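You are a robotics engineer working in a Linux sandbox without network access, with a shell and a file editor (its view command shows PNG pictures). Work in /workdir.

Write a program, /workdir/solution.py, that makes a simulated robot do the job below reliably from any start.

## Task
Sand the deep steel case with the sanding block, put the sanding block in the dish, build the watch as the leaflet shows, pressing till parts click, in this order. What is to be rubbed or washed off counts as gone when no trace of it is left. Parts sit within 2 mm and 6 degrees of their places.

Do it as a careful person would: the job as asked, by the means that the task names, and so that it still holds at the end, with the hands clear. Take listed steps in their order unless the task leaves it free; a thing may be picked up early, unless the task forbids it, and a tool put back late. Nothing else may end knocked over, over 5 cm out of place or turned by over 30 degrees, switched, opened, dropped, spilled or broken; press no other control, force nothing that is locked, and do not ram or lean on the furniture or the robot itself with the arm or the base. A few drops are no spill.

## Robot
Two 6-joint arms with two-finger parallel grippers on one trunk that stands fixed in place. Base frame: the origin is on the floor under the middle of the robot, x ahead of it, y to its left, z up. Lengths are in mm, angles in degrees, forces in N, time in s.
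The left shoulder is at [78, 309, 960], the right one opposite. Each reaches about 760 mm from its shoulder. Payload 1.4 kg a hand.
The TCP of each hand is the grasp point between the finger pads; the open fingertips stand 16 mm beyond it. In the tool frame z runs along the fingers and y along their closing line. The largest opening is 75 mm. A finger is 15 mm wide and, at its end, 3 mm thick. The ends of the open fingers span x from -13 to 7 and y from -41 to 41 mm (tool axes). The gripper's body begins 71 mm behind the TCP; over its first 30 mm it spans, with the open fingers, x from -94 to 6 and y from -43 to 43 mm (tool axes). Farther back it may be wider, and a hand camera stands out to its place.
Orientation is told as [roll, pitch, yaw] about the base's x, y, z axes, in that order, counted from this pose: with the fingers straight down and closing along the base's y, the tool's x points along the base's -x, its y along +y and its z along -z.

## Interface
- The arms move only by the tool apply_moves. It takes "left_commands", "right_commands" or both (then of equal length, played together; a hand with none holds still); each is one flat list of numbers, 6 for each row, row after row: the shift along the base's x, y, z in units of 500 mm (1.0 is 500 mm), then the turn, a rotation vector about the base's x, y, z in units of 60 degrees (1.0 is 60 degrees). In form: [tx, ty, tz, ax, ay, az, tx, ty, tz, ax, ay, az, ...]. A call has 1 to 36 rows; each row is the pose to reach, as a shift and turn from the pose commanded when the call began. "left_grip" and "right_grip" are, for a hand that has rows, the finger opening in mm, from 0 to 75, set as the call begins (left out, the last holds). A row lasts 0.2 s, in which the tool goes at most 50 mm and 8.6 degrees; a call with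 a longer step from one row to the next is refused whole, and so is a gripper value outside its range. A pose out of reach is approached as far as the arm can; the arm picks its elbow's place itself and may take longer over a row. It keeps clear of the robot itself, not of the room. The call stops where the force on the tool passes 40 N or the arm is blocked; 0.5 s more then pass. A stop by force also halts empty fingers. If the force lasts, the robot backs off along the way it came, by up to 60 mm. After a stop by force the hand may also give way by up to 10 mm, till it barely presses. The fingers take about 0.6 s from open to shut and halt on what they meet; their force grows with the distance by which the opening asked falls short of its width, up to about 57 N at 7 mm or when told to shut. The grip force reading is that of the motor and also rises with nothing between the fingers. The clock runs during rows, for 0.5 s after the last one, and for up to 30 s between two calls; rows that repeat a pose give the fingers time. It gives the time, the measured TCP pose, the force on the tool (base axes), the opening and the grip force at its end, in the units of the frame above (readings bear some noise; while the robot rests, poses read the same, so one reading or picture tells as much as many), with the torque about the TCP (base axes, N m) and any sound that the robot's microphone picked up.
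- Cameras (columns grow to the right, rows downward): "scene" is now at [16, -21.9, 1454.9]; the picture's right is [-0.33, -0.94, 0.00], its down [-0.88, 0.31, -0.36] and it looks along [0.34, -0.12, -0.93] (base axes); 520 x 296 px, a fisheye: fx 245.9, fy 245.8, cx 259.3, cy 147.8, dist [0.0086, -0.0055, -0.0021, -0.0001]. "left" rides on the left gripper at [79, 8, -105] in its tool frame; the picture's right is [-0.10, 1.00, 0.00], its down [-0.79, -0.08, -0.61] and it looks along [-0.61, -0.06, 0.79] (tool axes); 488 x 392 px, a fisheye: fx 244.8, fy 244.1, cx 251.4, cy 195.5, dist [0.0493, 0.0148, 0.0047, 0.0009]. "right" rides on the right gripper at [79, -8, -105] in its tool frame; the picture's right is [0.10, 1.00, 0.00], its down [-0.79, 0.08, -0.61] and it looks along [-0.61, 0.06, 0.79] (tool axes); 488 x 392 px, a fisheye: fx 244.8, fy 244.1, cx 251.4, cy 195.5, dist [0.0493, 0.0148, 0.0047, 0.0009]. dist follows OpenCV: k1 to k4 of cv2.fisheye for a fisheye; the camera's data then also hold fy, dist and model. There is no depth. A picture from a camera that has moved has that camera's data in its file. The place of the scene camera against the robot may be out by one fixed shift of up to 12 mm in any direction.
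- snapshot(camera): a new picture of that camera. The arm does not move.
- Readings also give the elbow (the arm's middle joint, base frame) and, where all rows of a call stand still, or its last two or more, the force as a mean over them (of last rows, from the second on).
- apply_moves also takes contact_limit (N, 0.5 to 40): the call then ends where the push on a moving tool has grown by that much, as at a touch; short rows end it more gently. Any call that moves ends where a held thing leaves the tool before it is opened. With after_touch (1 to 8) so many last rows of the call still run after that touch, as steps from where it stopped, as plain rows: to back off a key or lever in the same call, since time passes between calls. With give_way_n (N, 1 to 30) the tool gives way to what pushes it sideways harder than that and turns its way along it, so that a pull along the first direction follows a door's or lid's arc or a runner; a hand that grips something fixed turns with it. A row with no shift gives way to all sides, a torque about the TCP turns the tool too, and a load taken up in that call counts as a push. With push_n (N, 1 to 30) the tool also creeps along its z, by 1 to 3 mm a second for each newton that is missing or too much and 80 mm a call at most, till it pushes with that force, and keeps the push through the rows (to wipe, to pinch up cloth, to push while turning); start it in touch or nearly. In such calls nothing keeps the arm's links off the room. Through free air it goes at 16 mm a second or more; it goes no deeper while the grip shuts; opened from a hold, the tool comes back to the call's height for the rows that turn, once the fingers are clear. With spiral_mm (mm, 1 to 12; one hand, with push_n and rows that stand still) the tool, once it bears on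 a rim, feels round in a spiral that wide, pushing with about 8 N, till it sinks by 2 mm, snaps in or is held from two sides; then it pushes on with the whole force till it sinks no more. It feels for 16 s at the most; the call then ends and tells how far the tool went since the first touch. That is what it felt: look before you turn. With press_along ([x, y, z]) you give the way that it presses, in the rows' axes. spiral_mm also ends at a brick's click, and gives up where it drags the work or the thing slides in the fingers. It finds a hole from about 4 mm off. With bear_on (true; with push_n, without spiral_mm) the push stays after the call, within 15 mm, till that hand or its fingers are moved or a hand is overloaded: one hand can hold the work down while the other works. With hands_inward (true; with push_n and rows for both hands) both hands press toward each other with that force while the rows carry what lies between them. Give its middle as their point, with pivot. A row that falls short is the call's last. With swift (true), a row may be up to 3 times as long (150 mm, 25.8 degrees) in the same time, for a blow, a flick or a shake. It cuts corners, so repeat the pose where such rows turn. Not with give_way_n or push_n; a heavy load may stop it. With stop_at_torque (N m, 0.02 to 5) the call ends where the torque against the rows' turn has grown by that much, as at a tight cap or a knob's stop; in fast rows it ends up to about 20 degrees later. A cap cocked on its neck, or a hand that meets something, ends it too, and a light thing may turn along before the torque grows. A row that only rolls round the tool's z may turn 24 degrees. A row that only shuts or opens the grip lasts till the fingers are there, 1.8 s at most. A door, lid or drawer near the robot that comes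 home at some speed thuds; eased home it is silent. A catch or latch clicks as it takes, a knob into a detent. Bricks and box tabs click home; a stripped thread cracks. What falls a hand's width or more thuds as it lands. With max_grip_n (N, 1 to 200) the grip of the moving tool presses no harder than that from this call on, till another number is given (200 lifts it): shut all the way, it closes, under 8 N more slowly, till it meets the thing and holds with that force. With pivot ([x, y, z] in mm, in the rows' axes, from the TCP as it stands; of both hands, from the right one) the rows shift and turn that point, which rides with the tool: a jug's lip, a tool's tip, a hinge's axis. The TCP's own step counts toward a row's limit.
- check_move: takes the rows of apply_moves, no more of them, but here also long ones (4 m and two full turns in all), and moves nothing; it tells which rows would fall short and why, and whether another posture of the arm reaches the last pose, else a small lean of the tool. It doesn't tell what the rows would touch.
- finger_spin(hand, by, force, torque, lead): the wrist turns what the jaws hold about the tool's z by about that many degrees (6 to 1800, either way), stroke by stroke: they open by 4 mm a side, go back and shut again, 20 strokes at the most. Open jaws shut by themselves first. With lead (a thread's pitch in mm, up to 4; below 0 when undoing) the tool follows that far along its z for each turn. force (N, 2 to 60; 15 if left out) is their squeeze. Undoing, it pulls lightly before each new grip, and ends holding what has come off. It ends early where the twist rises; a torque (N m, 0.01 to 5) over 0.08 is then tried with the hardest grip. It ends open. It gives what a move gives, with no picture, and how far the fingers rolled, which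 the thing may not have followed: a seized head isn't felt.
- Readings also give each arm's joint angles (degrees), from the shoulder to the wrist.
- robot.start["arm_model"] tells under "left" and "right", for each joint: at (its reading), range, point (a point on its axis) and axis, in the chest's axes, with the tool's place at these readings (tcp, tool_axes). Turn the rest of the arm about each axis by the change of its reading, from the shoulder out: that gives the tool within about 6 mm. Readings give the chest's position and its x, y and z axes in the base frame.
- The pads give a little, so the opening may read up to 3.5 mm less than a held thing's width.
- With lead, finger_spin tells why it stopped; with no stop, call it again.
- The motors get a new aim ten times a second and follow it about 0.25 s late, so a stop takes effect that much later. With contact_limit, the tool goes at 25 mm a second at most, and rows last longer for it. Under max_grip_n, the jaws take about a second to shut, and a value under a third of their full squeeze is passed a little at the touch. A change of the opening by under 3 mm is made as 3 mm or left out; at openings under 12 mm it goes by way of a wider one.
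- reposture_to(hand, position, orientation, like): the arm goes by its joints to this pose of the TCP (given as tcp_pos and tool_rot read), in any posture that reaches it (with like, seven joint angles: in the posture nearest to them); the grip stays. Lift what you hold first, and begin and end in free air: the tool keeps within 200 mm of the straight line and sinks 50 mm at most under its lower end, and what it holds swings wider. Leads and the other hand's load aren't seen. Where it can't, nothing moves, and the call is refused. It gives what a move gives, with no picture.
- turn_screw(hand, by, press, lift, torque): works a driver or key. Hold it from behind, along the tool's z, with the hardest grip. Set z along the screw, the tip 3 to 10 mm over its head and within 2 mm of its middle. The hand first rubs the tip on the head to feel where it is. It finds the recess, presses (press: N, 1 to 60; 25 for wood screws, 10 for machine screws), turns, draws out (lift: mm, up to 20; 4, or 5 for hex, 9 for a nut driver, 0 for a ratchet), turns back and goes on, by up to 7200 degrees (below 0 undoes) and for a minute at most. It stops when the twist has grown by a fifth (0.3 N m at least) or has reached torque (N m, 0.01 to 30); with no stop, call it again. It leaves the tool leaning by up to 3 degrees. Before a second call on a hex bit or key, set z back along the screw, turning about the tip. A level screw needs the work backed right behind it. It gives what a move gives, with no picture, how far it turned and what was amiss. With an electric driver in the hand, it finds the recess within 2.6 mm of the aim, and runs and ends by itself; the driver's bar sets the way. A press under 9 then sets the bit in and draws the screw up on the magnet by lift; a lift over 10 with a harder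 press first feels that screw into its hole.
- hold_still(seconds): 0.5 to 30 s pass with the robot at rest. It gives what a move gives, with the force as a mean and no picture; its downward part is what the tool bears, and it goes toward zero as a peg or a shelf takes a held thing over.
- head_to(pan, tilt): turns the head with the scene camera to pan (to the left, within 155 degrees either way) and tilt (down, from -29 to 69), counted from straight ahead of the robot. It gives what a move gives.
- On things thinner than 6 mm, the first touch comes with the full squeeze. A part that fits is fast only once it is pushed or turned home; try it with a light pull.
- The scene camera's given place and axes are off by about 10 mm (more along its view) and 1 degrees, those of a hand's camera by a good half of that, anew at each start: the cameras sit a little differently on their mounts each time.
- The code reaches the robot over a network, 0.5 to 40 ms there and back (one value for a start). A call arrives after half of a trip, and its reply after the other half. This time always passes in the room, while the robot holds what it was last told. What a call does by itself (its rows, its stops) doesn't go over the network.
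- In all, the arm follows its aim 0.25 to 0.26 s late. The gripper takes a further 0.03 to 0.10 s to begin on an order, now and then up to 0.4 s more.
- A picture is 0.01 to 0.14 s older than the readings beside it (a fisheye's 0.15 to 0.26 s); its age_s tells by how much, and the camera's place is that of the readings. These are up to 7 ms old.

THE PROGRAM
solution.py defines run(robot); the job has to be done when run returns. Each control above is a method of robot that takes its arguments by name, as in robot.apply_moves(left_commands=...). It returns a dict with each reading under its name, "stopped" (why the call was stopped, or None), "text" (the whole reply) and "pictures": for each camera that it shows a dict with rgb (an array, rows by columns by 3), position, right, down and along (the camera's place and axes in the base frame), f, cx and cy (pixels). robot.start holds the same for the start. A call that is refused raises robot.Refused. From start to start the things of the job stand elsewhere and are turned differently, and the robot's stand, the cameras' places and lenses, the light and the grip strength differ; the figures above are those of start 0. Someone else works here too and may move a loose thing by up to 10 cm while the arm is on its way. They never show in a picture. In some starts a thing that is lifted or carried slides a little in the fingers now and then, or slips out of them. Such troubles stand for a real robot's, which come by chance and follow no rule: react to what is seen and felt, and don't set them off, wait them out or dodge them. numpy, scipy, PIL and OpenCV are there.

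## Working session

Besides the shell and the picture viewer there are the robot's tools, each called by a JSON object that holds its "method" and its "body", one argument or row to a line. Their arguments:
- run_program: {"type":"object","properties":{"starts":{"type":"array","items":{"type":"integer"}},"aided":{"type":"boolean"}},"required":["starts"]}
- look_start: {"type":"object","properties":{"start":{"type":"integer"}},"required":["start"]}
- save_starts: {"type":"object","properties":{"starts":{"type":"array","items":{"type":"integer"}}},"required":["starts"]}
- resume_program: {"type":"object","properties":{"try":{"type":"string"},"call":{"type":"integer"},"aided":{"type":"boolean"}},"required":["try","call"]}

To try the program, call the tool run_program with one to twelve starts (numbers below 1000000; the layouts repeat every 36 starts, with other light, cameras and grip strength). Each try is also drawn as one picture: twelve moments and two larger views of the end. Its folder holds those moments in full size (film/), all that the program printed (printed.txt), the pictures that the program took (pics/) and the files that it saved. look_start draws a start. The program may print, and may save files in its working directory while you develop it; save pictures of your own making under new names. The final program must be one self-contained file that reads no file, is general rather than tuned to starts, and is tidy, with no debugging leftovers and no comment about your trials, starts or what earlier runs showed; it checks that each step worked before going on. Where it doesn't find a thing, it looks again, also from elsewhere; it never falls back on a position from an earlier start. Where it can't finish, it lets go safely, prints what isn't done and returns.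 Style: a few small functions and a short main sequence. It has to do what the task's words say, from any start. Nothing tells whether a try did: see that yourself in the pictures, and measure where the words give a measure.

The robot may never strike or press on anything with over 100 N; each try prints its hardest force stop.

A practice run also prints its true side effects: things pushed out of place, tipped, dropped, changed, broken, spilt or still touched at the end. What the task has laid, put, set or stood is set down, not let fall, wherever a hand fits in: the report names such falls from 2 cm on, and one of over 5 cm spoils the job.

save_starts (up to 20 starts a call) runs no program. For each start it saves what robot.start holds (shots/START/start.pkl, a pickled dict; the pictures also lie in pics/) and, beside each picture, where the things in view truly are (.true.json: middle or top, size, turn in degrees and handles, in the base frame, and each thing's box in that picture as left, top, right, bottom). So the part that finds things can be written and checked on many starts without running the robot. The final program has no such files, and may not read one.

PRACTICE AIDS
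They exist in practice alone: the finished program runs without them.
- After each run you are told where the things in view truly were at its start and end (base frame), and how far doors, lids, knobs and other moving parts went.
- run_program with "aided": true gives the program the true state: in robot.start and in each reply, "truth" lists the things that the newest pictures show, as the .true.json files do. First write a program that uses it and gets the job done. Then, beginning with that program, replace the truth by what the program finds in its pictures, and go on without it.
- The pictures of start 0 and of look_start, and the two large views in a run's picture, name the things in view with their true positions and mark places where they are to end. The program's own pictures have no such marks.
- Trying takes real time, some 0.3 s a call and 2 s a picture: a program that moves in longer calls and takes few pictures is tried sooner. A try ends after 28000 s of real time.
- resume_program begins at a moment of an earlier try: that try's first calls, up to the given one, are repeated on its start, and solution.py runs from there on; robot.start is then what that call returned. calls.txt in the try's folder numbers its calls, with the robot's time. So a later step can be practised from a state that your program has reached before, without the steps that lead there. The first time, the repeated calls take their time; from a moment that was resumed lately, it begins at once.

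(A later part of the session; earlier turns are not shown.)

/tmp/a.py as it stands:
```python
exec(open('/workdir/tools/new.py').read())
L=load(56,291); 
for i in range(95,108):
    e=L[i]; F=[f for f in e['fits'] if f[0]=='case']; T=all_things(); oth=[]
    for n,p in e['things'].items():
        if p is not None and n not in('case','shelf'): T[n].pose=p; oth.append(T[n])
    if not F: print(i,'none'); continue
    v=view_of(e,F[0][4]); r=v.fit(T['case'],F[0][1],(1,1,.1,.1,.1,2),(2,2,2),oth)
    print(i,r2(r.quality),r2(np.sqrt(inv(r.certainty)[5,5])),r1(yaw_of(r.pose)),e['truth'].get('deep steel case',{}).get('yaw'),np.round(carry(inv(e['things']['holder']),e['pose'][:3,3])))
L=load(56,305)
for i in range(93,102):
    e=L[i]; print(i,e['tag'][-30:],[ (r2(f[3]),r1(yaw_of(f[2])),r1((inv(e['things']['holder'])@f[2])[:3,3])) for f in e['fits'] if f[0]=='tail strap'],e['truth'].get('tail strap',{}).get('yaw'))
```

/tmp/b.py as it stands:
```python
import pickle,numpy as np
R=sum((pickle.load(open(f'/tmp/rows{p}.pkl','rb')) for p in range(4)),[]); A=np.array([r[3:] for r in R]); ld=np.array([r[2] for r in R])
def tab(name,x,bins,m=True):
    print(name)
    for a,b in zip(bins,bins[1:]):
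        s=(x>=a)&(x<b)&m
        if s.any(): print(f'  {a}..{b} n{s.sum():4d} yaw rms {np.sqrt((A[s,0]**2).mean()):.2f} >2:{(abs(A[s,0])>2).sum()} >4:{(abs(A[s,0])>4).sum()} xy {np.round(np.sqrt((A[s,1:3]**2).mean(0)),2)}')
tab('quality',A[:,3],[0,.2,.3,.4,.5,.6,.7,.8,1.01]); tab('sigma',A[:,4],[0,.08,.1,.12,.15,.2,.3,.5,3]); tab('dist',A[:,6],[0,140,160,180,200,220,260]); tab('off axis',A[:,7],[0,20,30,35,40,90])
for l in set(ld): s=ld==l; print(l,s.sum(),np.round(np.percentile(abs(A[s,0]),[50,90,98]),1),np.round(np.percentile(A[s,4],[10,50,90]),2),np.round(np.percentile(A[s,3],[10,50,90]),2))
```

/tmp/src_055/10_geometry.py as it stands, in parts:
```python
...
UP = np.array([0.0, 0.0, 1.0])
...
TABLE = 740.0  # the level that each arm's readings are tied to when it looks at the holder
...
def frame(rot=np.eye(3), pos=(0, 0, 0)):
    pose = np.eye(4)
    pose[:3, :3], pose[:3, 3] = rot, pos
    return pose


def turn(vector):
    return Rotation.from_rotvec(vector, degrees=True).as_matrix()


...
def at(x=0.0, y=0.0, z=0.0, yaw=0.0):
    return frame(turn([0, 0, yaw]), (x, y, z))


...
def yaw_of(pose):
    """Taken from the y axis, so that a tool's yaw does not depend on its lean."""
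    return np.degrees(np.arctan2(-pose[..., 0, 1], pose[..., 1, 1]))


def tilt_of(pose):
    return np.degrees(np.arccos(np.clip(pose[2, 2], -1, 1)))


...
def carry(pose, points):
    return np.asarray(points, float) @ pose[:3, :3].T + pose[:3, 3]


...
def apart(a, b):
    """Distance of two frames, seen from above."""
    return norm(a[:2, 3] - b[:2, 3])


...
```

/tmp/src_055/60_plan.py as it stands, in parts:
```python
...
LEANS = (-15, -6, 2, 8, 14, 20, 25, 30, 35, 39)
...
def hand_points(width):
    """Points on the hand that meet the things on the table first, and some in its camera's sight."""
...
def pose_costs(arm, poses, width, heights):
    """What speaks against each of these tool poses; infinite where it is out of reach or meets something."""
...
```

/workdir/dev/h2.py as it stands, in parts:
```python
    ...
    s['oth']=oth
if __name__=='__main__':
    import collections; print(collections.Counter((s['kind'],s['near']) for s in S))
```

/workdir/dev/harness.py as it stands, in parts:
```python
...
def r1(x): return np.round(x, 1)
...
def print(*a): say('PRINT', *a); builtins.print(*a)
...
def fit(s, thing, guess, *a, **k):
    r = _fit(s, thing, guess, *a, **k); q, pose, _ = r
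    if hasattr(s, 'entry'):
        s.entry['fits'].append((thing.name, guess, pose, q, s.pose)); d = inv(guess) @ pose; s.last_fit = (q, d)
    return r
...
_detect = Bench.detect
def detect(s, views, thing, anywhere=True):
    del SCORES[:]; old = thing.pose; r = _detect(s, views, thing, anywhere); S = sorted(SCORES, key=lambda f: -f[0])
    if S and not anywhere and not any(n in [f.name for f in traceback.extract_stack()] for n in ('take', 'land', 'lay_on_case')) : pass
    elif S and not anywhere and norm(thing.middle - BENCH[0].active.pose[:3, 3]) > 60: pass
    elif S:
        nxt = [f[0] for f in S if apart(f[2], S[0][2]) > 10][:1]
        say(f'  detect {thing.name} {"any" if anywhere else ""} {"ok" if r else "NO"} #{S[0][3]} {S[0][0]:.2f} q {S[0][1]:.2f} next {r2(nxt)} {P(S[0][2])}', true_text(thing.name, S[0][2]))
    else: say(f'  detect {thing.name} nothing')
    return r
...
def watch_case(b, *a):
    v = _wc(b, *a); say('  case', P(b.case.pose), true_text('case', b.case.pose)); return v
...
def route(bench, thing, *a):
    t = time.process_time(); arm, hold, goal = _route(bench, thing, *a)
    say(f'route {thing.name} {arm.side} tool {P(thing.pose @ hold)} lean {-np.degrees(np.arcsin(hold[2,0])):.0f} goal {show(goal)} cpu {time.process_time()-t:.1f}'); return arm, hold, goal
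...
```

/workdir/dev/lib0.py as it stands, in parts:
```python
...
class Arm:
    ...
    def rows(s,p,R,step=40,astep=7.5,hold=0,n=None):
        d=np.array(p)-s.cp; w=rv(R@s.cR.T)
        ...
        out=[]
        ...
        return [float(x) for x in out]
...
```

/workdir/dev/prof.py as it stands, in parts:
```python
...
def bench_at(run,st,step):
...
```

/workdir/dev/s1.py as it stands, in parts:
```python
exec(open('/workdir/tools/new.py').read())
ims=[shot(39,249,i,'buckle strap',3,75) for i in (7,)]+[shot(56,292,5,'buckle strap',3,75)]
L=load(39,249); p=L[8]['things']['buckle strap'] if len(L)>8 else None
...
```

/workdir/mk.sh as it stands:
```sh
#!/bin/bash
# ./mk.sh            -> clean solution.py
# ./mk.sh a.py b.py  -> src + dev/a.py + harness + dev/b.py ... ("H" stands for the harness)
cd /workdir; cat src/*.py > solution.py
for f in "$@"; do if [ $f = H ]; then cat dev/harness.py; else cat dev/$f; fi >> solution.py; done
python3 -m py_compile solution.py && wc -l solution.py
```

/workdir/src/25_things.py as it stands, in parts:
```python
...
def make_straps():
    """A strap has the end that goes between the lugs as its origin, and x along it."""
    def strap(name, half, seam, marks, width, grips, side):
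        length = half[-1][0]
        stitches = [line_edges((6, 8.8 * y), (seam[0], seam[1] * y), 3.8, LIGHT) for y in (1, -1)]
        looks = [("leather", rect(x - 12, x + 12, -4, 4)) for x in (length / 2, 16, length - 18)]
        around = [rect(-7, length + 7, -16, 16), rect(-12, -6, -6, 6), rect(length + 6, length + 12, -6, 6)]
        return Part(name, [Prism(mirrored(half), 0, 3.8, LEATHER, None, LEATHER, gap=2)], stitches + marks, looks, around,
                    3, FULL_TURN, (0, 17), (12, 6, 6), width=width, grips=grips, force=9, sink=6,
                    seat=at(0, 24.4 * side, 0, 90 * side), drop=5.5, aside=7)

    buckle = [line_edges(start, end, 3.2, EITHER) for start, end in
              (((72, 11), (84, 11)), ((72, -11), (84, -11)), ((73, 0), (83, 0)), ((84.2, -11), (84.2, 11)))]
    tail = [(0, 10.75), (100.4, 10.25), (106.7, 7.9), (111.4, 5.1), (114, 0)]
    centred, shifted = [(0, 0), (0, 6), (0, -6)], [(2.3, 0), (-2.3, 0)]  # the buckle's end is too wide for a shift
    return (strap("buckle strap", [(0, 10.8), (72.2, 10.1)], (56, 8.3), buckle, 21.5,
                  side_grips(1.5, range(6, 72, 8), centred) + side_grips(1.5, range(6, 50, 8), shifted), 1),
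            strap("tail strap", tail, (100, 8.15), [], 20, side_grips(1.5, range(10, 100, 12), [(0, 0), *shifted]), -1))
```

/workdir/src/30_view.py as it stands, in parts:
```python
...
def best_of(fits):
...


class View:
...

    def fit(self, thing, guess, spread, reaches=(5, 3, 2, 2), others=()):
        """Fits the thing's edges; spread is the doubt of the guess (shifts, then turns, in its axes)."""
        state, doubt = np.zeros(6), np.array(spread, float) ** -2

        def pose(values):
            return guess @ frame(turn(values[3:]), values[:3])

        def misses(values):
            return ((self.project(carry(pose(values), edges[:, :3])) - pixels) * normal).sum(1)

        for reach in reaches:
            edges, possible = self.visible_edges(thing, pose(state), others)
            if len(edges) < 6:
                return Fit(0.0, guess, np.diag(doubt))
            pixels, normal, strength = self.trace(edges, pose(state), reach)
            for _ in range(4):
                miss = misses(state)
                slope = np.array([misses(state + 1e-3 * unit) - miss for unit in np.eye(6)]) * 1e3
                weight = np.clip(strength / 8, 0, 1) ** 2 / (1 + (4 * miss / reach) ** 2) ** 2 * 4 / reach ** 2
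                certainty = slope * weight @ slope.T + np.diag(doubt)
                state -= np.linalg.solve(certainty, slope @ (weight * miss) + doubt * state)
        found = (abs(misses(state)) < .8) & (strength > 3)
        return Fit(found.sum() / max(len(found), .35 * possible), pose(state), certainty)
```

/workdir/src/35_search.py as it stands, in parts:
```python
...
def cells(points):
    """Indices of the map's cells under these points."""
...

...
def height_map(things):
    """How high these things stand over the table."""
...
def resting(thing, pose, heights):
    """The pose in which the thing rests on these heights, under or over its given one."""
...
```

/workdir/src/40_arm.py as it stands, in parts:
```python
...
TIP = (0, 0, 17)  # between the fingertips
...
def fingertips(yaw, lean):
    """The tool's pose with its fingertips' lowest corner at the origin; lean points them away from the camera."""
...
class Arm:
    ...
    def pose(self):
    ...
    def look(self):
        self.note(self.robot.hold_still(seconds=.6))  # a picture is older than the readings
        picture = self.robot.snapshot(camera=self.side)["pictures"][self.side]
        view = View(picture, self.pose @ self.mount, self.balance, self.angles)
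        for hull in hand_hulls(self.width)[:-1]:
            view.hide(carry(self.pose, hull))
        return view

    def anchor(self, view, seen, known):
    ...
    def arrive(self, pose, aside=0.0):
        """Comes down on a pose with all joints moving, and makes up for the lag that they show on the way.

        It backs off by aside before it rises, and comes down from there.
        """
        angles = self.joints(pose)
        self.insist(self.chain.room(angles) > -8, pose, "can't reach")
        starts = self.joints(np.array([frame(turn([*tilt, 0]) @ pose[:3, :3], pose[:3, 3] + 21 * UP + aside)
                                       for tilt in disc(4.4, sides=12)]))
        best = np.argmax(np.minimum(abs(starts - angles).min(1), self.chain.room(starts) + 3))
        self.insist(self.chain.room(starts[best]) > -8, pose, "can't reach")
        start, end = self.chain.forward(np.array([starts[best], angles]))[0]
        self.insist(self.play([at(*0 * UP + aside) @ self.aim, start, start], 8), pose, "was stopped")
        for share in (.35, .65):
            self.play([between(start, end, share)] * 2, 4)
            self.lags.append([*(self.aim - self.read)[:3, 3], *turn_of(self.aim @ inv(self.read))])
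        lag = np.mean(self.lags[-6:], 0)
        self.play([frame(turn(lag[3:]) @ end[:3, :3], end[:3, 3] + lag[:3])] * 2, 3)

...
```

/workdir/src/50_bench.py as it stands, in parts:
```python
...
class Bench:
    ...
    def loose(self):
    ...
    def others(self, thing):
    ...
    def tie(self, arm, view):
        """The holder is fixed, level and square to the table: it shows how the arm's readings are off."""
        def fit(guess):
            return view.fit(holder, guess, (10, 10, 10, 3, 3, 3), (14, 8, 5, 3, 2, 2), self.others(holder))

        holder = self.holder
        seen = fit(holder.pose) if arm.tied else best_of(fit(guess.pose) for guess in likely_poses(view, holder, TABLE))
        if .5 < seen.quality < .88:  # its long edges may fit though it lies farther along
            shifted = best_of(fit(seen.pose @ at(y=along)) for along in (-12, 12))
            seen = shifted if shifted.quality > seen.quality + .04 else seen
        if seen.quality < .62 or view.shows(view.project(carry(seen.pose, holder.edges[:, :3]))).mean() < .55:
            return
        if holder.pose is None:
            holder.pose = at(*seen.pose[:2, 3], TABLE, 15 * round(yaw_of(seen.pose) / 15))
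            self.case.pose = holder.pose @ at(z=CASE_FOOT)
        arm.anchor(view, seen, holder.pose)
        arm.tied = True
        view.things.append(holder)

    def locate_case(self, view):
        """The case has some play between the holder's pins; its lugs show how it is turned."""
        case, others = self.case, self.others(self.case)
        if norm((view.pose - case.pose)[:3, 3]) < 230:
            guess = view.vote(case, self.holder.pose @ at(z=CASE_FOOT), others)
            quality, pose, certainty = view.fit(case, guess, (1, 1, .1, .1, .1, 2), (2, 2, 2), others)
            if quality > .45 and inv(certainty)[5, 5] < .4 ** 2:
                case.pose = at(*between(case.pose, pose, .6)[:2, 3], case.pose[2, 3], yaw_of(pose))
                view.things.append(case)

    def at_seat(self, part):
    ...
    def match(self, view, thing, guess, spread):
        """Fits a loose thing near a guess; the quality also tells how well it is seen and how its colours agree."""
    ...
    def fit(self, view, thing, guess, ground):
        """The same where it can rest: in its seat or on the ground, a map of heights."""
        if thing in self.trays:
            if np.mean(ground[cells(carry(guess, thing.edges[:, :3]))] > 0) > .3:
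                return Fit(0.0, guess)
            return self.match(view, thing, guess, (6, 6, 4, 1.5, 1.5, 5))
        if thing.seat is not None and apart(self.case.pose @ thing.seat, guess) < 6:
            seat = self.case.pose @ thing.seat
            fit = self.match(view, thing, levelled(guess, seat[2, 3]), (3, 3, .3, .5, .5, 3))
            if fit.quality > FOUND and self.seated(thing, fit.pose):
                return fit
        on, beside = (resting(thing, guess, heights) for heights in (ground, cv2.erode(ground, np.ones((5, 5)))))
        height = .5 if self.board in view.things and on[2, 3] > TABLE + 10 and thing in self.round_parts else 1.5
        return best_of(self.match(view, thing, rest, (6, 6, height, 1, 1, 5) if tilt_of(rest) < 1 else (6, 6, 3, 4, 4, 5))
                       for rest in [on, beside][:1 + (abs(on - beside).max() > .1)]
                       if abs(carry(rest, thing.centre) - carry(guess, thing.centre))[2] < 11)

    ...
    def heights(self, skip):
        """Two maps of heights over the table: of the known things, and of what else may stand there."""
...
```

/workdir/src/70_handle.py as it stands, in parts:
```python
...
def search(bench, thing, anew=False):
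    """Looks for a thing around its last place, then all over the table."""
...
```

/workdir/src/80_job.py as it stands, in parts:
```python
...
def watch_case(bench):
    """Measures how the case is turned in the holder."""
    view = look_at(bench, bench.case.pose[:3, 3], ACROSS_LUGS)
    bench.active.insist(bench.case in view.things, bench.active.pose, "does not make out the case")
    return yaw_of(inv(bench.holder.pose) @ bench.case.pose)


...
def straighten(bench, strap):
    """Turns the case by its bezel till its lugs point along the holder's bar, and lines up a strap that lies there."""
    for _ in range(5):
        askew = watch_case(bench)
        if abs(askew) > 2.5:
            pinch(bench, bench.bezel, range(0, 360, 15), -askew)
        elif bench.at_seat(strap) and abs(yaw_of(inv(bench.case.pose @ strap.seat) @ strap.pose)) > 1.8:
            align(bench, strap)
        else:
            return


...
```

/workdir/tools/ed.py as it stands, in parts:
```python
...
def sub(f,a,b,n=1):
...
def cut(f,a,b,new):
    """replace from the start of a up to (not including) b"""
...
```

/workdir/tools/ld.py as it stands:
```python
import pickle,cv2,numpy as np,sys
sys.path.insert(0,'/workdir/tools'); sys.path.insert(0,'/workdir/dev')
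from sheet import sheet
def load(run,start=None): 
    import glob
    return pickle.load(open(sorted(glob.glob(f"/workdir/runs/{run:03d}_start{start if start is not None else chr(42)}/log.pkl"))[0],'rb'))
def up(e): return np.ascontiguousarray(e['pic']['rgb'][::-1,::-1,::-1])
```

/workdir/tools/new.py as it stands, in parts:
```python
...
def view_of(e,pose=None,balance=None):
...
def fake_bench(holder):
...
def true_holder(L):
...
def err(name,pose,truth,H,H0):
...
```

View /workdir/v/a.png

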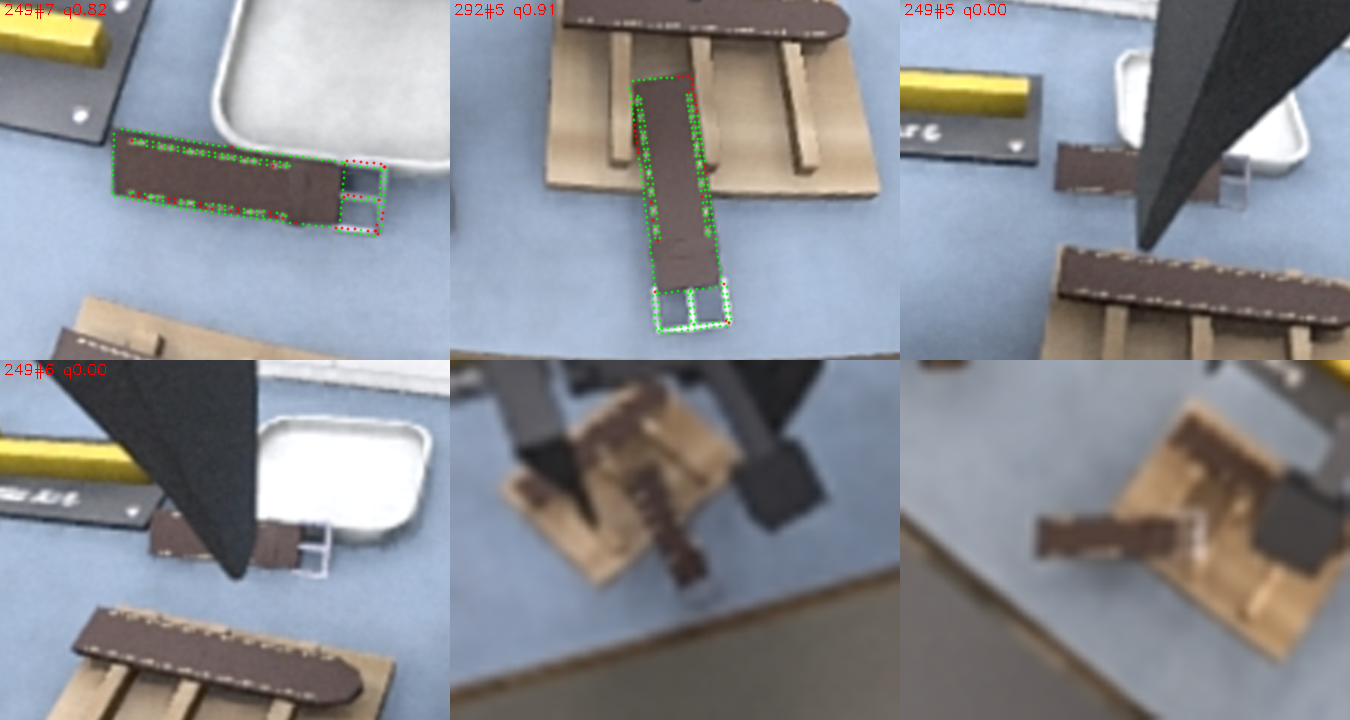

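```bash
cd /workdir && cat > dev/s2.py <<'E'
exec(open('/workdir/tools/new.py').read())
def roll_of(p): return np.degrees(np.arcsin(p[2,1])), -np.degrees(np.arcsin(p[2,0]))
def bench_for(e,L):
    b=fake_bench(e['things']['holder'])
    for t in b.things:
        p=e['things'].get(t.name); t.pose=p if p is not None else L[9]['things'].get(t.name)
    return b
if __name__=='__main__':
  for run,st,I in ((56,292,(5,57,58,61,63,64)),(39,249,(5,7))):
    L=load(run,st); H0=true_holder(L)
    for i in I:
        e=L[i]; b=bench_for(L[max(i,9)],L); v=view_of(e); s=b.buckle; g=s.pose
        above=b.loose[b.loose.index(s):]; ground=height_map([o for o in b.others(s) if o not in above])
        out=[]
        for name,hm in (('on',ground),('ero',cv2.erode(ground,np.ones((5,5)))),('dil',cv2.dilate(ground,np.ones((3,3)))),('dil5',cv2.dilate(ground,np.ones((5,5))))):
            r=resting(s,g,hm)
            for sp in ((6,6,3,4,4,5),(6,6,3,12,4,5)):
                f=b.match(v,s,r,sp); out.append(f'{name} {roll_of(r)[0]:.0f}->{roll_of(f.pose)[0]:.0f}/{roll_of(f.pose)[1]:.0f} q{f.quality:.2f} dz{err(s.name,f.pose,e["truth"],b.holder.pose,H0)[2]:.1f}')
        print(st,i,' | '.join(out))
E
python3 dev/s2.py
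```

```text
292 5 on -13->-8/10 q0.58 dz2.3 | on -13->5/12 q0.83 dz-0.1 | ero 1->4/9 q0.84 dz-1.6 | ero 1->8/10 q0.85 dz-2.4 | dil -18->-14/11 q0.50 dz4.0 | dil -18->3/13 q0.78 dz1.8 | dil5 -19->-15/12 q0.48 dz4.5 | dil5 -19->2/14 q0.76 dz2.3
292 57 on -13->-12/12 q0.46 dz-1.2 | on -13->-20/11 q0.51 dz-1.2 | ero 1->2/9 q0.57 dz-3.8 | ero 1->22/11 q0.75 dz-3.2 | dil -17->-16/13 q0.42 dz-0.5 | dil -17->-9/12 q0.48 dz0.1 | dil5 -19->-21/12 q0.50 dz-0.2 | dil5 -19->-23/12 q0.51 dz0.8
292 58 on -11->-10/12 q0.53 dz-2.0 | on -11->-0/12 q0.62 dz-3.0 | ero 1->2/11 q0.56 dz-4.1 | ero 1->11/11 q0.57 dz-3.4 | dil -14->-13/12 q0.49 dz-0.5 | dil -14->-5/14 q0.58 dz-2.5 | dil5 2->2/23 q0.48 dz-0.7 | dil5 2->17/20 q0.48 dz0.6
292 61 on -11->-10/13 q0.61 dz-1.8 | on -11->-7/13 q0.60 dz-2.2 | ero 1->2/10 q0.62 dz-4.4 | ero 1->18/10 q0.74 dz-3.2 | dil -12->-10/14 q0.61 dz-1.6 | dil -12->-7/14 q0.62 dz-2.0 | dil5 3->3/20 q0.55 dz0.2 | dil5 3->-4/21 q0.57 dz0.1
292 63 on -9->-6/13 q0.47 dz-3.1 | on -9->-8/13 q0.49 dz-2.9 | ero 1->2/10 q0.49 dz-3.8 | ero 1->12/11 q0.49 dz-5.2 | dil -15->-13/14 q0.44 dz-1.2 | dil -15->-8/14 q0.43 dz-2.0 | dil5 5->6/19 q0.35 dz3.2 | dil5 5->21/20 q0.47 dz0.7
292 64 on -8->-9/14 q0.35 dz-3.8 | on -8->-15/13 q0.31 dz-2.5 | ero 2->2/12 q0.35 dz-5.8 | ero 2->14/11 q0.37 dz-3.5 | dil -15->-15/14 q0.31 dz-1.3 | dil -15->-17/14 q0.31 dz-0.8 | dil5 3->4/22 q0.26 dz0.3 | dil5 3->15/19 q0.28 dz3.0
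249 5 on 31->31/0 q0.41 dz1.6 | on 31->31/0 q0.42 dz1.6 | ero 12->14/1 q0.37 dz-3.8 | ero 12->25/0 q0.41 dz-2.5 | dil 31->32/2 q0.42 dz1.7 | dil 31->35/2 q0.43 dz1.8 | dil5 31->31/-2 q0.35 dz4.8 | dil5 31->31/0 q0.41 dz2.5
249 7 on 31->39/0 q0.75 dz0.5 | on 31->42/-1 q0.76 dz1.9 | ero 12->14/-0 q0.60 dz-3.0 | ero 12->16/-0 q0.59 dz-2.8 | dil 31->39/1 q0.76 dz0.7 | dil 31->42/-0 q0.76 dz2.0 | dil5 31->39/-0 q0.76 dz1.2 | dil5 31->42/-1 q0.76 dz2.3
```

```bash
cd /workdir && cat > dev/s3.py <<'E'
__name__='x'; exec(open('/workdir/dev/s2.py').read())
for run,st in ((56,292),(56,291),(55,294),(52,294),(42,311),(39,249)):
    L=load(run,st); H0=true_holder(L); n=0
    for i,e in enumerate(L):
        t=e['truth'].get('buckle strap')
        if not t or 'centre' not in t or t['tilt']<3 or t['tilt']>60 or e['load']=='buckle strap' or i<4 or (i>8 and not any(f[0]=='buckle strap' for f in e['fits'])): continue
        b=bench_for(L[max(i,9)],L); v=view_of(e); s=b.buckle; g=s.pose
        if g is None or norm(err(s.name,g,e['truth'],b.holder.pose,H0)[:2])>10: continue
        above=b.loose[b.loose.index(s):]; ground=height_map([o for o in b.others(s) if o not in above]); out=[]
        on,ero=resting(s,g,ground),resting(s,g,cv2.erode(ground,np.ones((5,5))))
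        R=lambda p,a:p@frame(turn([a,0,0]))
        for G,sp in (([on,ero],(6,6,3,4,4,5)),([on,ero],(6,6,3,12,4,5)),([on,ero,R(ero,20),R(ero,-20)],(6,6,3,8,4,5)),([R(on,a) for a in (-30,-15,0,15,30)],(6,6,3,8,4,5))):
            f=best_of(b.match(v,s,r,sp) for r in G)
            if f.quality: out.append(f'{roll_of(f.pose)[0]:3.0f}/{roll_of(f.pose)[1]:3.0f} q{f.quality:.2f} dz{err(s.name,f.pose,e["truth"],b.holder.pose,H0)[2]:4.1f}')
        if out and f.quality>.4: print(st,i,f't{t["tilt"]:.0f} d{norm(v.pose[:3,3]-s.middle):.0f}',' | '.join(out)); n+=1
        if n>6: break
E
python3 dev/s3.py
```

```text
292 4 t27 d295   4/  9 q0.44 dz-1.2 |  19/ 10 q0.67 dz-1.8 |  16/  9 q0.68 dz-0.2 |  16/ 11 q0.68 dz 1.9
292 5 t27 d252   4/  9 q0.84 dz-1.6 |   8/ 10 q0.85 dz-2.4 |  25/ 10 q0.87 dz-1.8 |  24/ 11 q0.88 dz-1.6
292 6 t27 d266   2/ 11 q0.36 dz-3.5 |  21/ 10 q0.60 dz-1.7 |  24/ 10 q0.58 dz-0.9 |  23/ 10 q0.61 dz 0.6
292 9 t27 d182  10/  8 q0.79 dz 1.3 |  17/  9 q0.82 dz-1.0 |  23/ 10 q0.83 dz-1.2 |  19/ 10 q0.82 dz-1.0
292 10 t27 d159   4/  9 q0.49 dz-5.0 |   6/  9 q0.51 dz-6.8 |  22/  8 q0.72 dz-1.3 |  20/  9 q0.73 dz-0.6
292 11 t27 d172   2/  9 q0.53 dz-6.8 |  -1/ 13 q0.53 dz-4.6 |  23/  9 q0.73 dz-1.6 |  20/  9 q0.76 dz-0.6
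292 57 t27 d167   2/  9 q0.57 dz-3.8 |  22/ 11 q0.75 dz-3.2 |  23/ 11 q0.76 dz-2.9 |  23/ 13 q0.74 dz-1.9
291 5 t7 d325   1/ -5 q0.46 dz-1.4 |   2/ -5 q0.47 dz-1.2 |   4/ -5 q0.50 dz-0.5 |   3/ -5 q0.49 dz-0.8
291 6 t7 d268  -2/ -8 q0.59 dz-0.5 |  -3/ -8 q0.58 dz-0.6 |  -3/ -8 q0.58 dz-0.8 |   3/ -7 q0.58 dz-0.4
291 7 t7 d284  -1/ -8 q0.51 dz-0.1 |  -2/ -8 q0.51 dz 0.0 |  -5/ -4 q0.53 dz 1.5 |   2/ -8 q0.53 dz-1.9
291 8 t7 d286  -1/ -9 q0.54 dz 0.1 |  -2/ -9 q0.54 dz 0.2 |  -2/ -9 q0.54 dz 0.2 |  -2/ -9 q0.54 dz 0.2
291 14 t7 d225  -3/ -7 q0.40 dz-1.2 |  -4/ -7 q0.40 dz-0.3 |  -4/ -7 q0.41 dz-0.5 |  -4/ -7 q0.41 dz-0.5
291 55 t7 d189   0/ -8 q0.82 dz-1.2 |   1/ -8 q0.82 dz-1.2 |   1/ -8 q0.82 dz-1.2 |   1/ -8 q0.82 dz-1.2
291 56 t7 d154  -2/ -8 q0.70 dz-1.0 |  -2/ -8 q0.70 dz-1.0 |  -2/ -8 q0.70 dz-1.0 |  -8/ -7 q0.71 dz-0.8
294 5 t10 d249  10/ -8 q0.75 dz 3.6 |   7/ -9 q0.76 dz 3.6 |   7/ -9 q0.75 dz 3.6 |   7/ -9 q0.75 dz 3.6
294 6 t10 d276   8/ -7 q0.69 dz 1.9 |   6/ -7 q0.71 dz 2.2 |   7/ -7 q0.70 dz 1.9 |   4/ -8 q0.72 dz 2.8
294 54 t10 d157   8/ -7 q0.60 dz 4.0 |   7/ -7 q0.61 dz 3.9 |   7/ -7 q0.61 dz 3.9 |   6/ -7 q0.61 dz 4.3
294 55 t10 d135   8/ -7 q0.48 dz 4.1 |   7/ -7 q0.49 dz 4.0 |   8/ -7 q0.49 dz 4.0 |   8/ -7 q0.49 dz 4.0
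294 5 t10 d247   7/ -8 q0.80 dz 3.1 |   6/ -8 q0.80 dz 3.2 |   6/ -8 q0.80 dz 3.1 |   6/ -8 q0.80 dz 3.1
294 6 t10 d276   7/ -7 q0.72 dz 1.4 |   7/ -7 q0.72 dz 1.5 |   4/ -7 q0.73 dz 2.6 |   5/ -7 q0.72 dz 2.4
294 52 t10 d203   8/ -6 q0.64 dz-1.0 |   9/ -6 q0.63 dz-0.8 |   9/ -6 q0.63 dz-0.6 |   9/ -6 q0.63 dz-0.6
311 7 t11 d265 -12/ -6 q0.52 dz-0.9 | -13/ -6 q0.54 dz-0.3 | -13/ -6 q0.55 dz-0.5 | -13/ -6 q0.55 dz-0.5
311 8 t11 d173 -10/ -7 q0.61 dz-0.8 | -11/ -7 q0.61 dz-0.7 | -11/ -7 q0.61 dz-0.8 | -14/ -7 q0.61 dz-0.3
311 9 t11 d142  -9/ -7 q0.55 dz 0.1 |  -8/ -7 q0.55 dz 0.2 |  -8/ -7 q0.55 dz 0.1 |  -8/ -7 q0.55 dz 0.1
311 10 t11 d143 -10/ -7 q0.59 dz-0.4 | -10/ -7 q0.60 dz-0.4 | -10/ -7 q0.60 dz-0.4 | -10/ -7 q0.60 dz-0.4
249 5 t44 d314  31/  0 q0.41 dz 1.6 |  31/  0 q0.42 dz 1.6 |  35/ -0 q0.42 dz-1.0 |  47/  0 q0.42 dz 2.0
249 6 t44 d325  31/ -2 q0.44 dz 1.5 |  31/ -2 q0.45 dz 1.5 |  31/ -2 q0.45 dz 1.5 |  31/ -2 q0.45 dz 1.5
249 7 t44 d238  39/  0 q0.75 dz 0.5 |  42/ -1 q0.76 dz 1.9 |  42/ -0 q0.76 dz 1.7 |  43/ -1 q0.76 dz 2.2
249 8 t44 d259  34/ -2 q0.45 dz 2.4 |  32/ -0 q0.47 dz-3.1 |  25/ -1 q0.47 dz-3.2 |  36/ -1 q0.45 dz 2.3
249 15 t44 d232  32/  0 q0.46 dz 0.8 |  43/  1 q0.51 dz 0.5 |  39/ -0 q0.54 dz-2.6 |  47/  1 q0.52 dz 0.9
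249 16 t44 d212  32/ -0 q0.58 dz 2.0 |  32/ -0 q0.58 dz-1.7 |  34/ -0 q0.58 dz-0.0 |  47/ -0 q0.60 dz 2.0
```

```bash
cd /workdir && cp -r src /tmp/src_056 && python3 - <<'E'
exec(open('tools/ed.py').read())
# 1 partial views of the holder
sub('30','''    def fit(self, thing, guess, spread, reaches=(5, 3, 2, 2), others=()):
        """Fits the thing's edges; spread is the doubt of the guess (shifts, then turns, in its axes)."""''',
'''    def fit(self, thing, guess, spread, reaches=(5, 3, 2, 2), others=(), least=.35):
        """Fits the thing's edges; spread is the doubt of the guess (shifts, then turns, in its axes).

        The quality suffers where less than the least share of the edges is in sight.
        """''')
sub('30','max(len(found), .35 * possible)','max(len(found), least * possible)')
sub('50','(14, 8, 5, 3, 2, 2), self.others(holder))\n\n        holder = self.holder\n','(14, 8, 5, 3, 2, 2), self.others(holder), .65 * share)\n\n        holder = self.holder\n        share = .27 if arm.tied and apart(arm.pose, holder.pose) < 130 else .55  # from close by, a part of it will do\n')
sub('50','.mean() < .55:','.mean() < share:')
# 2 exit
sub('40','at(*0 * UP + aside)','at(*8 * UP + aside)')
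sub('40','It backs off by aside before it rises, and comes down from there.','It backs off by aside as it rises, and comes down from there.')
sub('25','drop=5.5, aside=7','drop=7, aside=7')
# 3
sub('50','if quality > .45 and inv(certainty)','if quality > .3 and inv(certainty)')
# 4
sub('80','''    """Measures how the case is turned in the holder."""''','''    """Measures how the case is turned in the holder; gives the view."""''')
sub('80','''    return yaw_of(inv(bench.holder.pose) @ bench.case.pose)
''','''    return view
''')
sub('80','''        askew = watch_case(bench)
        if abs(askew) > 2.5:''','''        view = watch_case(bench)
        if bench.at_seat(strap) and not bench.detect([view], strap, anywhere=False):
            search(bench, strap)
        askew = yaw_of(inv(bench.holder.pose) @ bench.case.pose)
        if abs(askew) > 2.5:''')
# 5
cut('50','''        return best_of(self.match(view, thing, rest, (6, 6, height''','''    def detect(''','''        rests = [on, beside][:1 + (abs(on - beside).max() > .1)]
        if thing in self.straps and tilt_of(on) > 1:  # it may lean on one long edge
            rests += [on @ frame(turn([roll, 0, 0])) for roll in (-30, -15, 15, 30)]
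        return best_of(self.match(view, thing, rest, (6, 6, height, 1, 1, 5) if tilt_of(rest) < 1 else (6, 6, 3, 7, 4, 5))
                       for rest in rests if abs(carry(rest, thing.centre) - carry(guess, thing.centre))[2] < 11)

''')
sub('25','centred, shifted = [(0, 0), (0, 6), (0, -6)],','centred, shifted = [(0, roll) for roll in (0, 6, -6, 14, -14, 22, -22)],')
E
sed -n 1,200p src/10_geometry.py | grep -A4 'def apart\|def unmoved\|def tilt_of\|def levelled'; cat dev/nosand.py; cat > dev/s4.py <<'E'
import sys; A=sys.argv[1:]; sys.argv=sys.argv[:1]
exec(open('/workdir/dev/o4.py').read())
for run,st,roll in ((56,292,24),(39,249,44)):
    b=bench_at(run,st,2); s=b.buckle; r0=np.degrees(np.arcsin(s.pose[2,1])); s.pose=s.pose@frame(turn([roll-r0,0,0])); print(st,r1(s.pose[:3,3]))
    rolls=np.array([0,7,-7,14,-14]); places=b.case.pose@np.array([at(z=7)@s.seat@frame(turn([r,0,0]),abs(r)/6*UP) for r in rolls])
    t=time.process_time(); arm,hold,goal=route(b,s,places,abs(rolls)/2); tool=s.pose@hold
    print(arm.side,'tip',r1(carry(hold,TIP)),'mismatch',r1(np.degrees(np.arcsin(hold[2,1]))),'lean',r1(-np.degrees(np.arcsin(hold[2,0]))),'goal',goal if isinstance(goal,int) else 'relay',time.process_time()-t)
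    H=b.heights(s); W=s.width+9; rows=[]
    for g in s.grips:
        for lean in LEANS:
            p=s.pose@g@fingertips(0,lean); c=pose_costs(arm,p[None],W,H)[0]; pts=carry(p,hand_points(W)); hit=(H[0][cells(pts)]+TABLE-pts[:,2]).max()
            if c<99: rows.append((c+tilt_of(g)/3+norm((g[:2,3]-s.centre[:2])/(25,3))**2,c,g[0,3],g[1,3],tilt_of(g),yaw_of(p),lean,hit))
    for r in sorted(rows)[:8]: print('   tot %.1f c %.1f x %.0f y %.0f mism %.0f yaw %.0f lean %.0f hit %.1f'%r)
E
python3 dev/s4.py
```

```text
def tilt_of(pose):
    return np.degrees(np.arccos(np.clip(pose[2, 2], -1, 1)))


def levelled(pose, z=None):
    return at(pose[0, 3], pose[1, 3], pose[2, 3] if z is None else z, yaw_of(pose))


def carry(pose, points):
--
def apart(a, b):
    """Distance of two frames, seen from above."""
    return norm(a[:2, 3] - b[:2, 3])


def unmoved(a, b):
    return apart(a, b) + 20 * norm(a[:2, 0] - b[:2, 0]) < 7


def between(start, end, share):

def sand(bench): pass
292 [ 411.3 -278.   755.6]
right tip [ 7.7 -2.3  1.9] mismatch 0.0 lean -6.0 goal 0 0.3495078690000001
   tot 0.5 c 0.0 x 54 y 0 mism 0 yaw 4 lean 2 hit -2.3
   tot 0.7 c 0.2 x 54 y 0 mism 0 yaw 4 lean -6 hit -3.1
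   tot 0.9 c 0.4 x 54 y 0 mism 0 yaw 4 lean 8 hit -2.8
   tot 1.1 c 0.0 x 62 y 0 mism 0 yaw 4 lean 2 hit -1.2
   tot 1.3 c 0.2 x 62 y 0 mism 0 yaw 4 lean -6 hit -2.0
   tot 1.3 c 1.2 x 46 y 0 mism 0 yaw 4 lean -6 hit -1.5
   tot 1.4 c 0.4 x 62 y 0 mism 0 yaw 4 lean 8 hit -1.7
   tot 1.6 c 1.1 x 54 y 0 mism 0 yaw 4 lean 14 hit -2.8
249 [384.6 -90.2 748.5]
left tip [47.2  2.3  1.6] mismatch 0.0 lean 2.0 goal 0 0.40993742599999905
   tot 1.2 c 0.5 x 30 y 2 mism 0 yaw -91 lean 14 hit 0.9
   tot 1.2 c 0.5 x 30 y 2 mism 0 yaw -91 lean 8 hit 0.9
   tot 1.2 c 0.6 x 38 y 2 mism 0 yaw -91 lean 14 hit 1.0
   tot 1.2 c 0.6 x 38 y 2 mism 0 yaw -91 lean 8 hit 1.0
   tot 1.3 c 0.4 x 22 y 2 mism 0 yaw -91 lean 14 hit 0.8
   tot 1.4 c 0.5 x 22 y 2 mism 0 yaw -91 lean 8 hit 0.8
   tot 1.4 c 0.7 x 30 y 2 mism 0 yaw -91 lean 20 hit 0.9
   tot 1.4 c 0.8 x 38 y 2 mism 0 yaw -91 lean 20 hit 1.0
```

```bash
cd /workdir && ./mk.sh nosand.py H && echo 'CLOCK_LIMIT=1250' >> solution.py
```

```text
1873 solution.py
```

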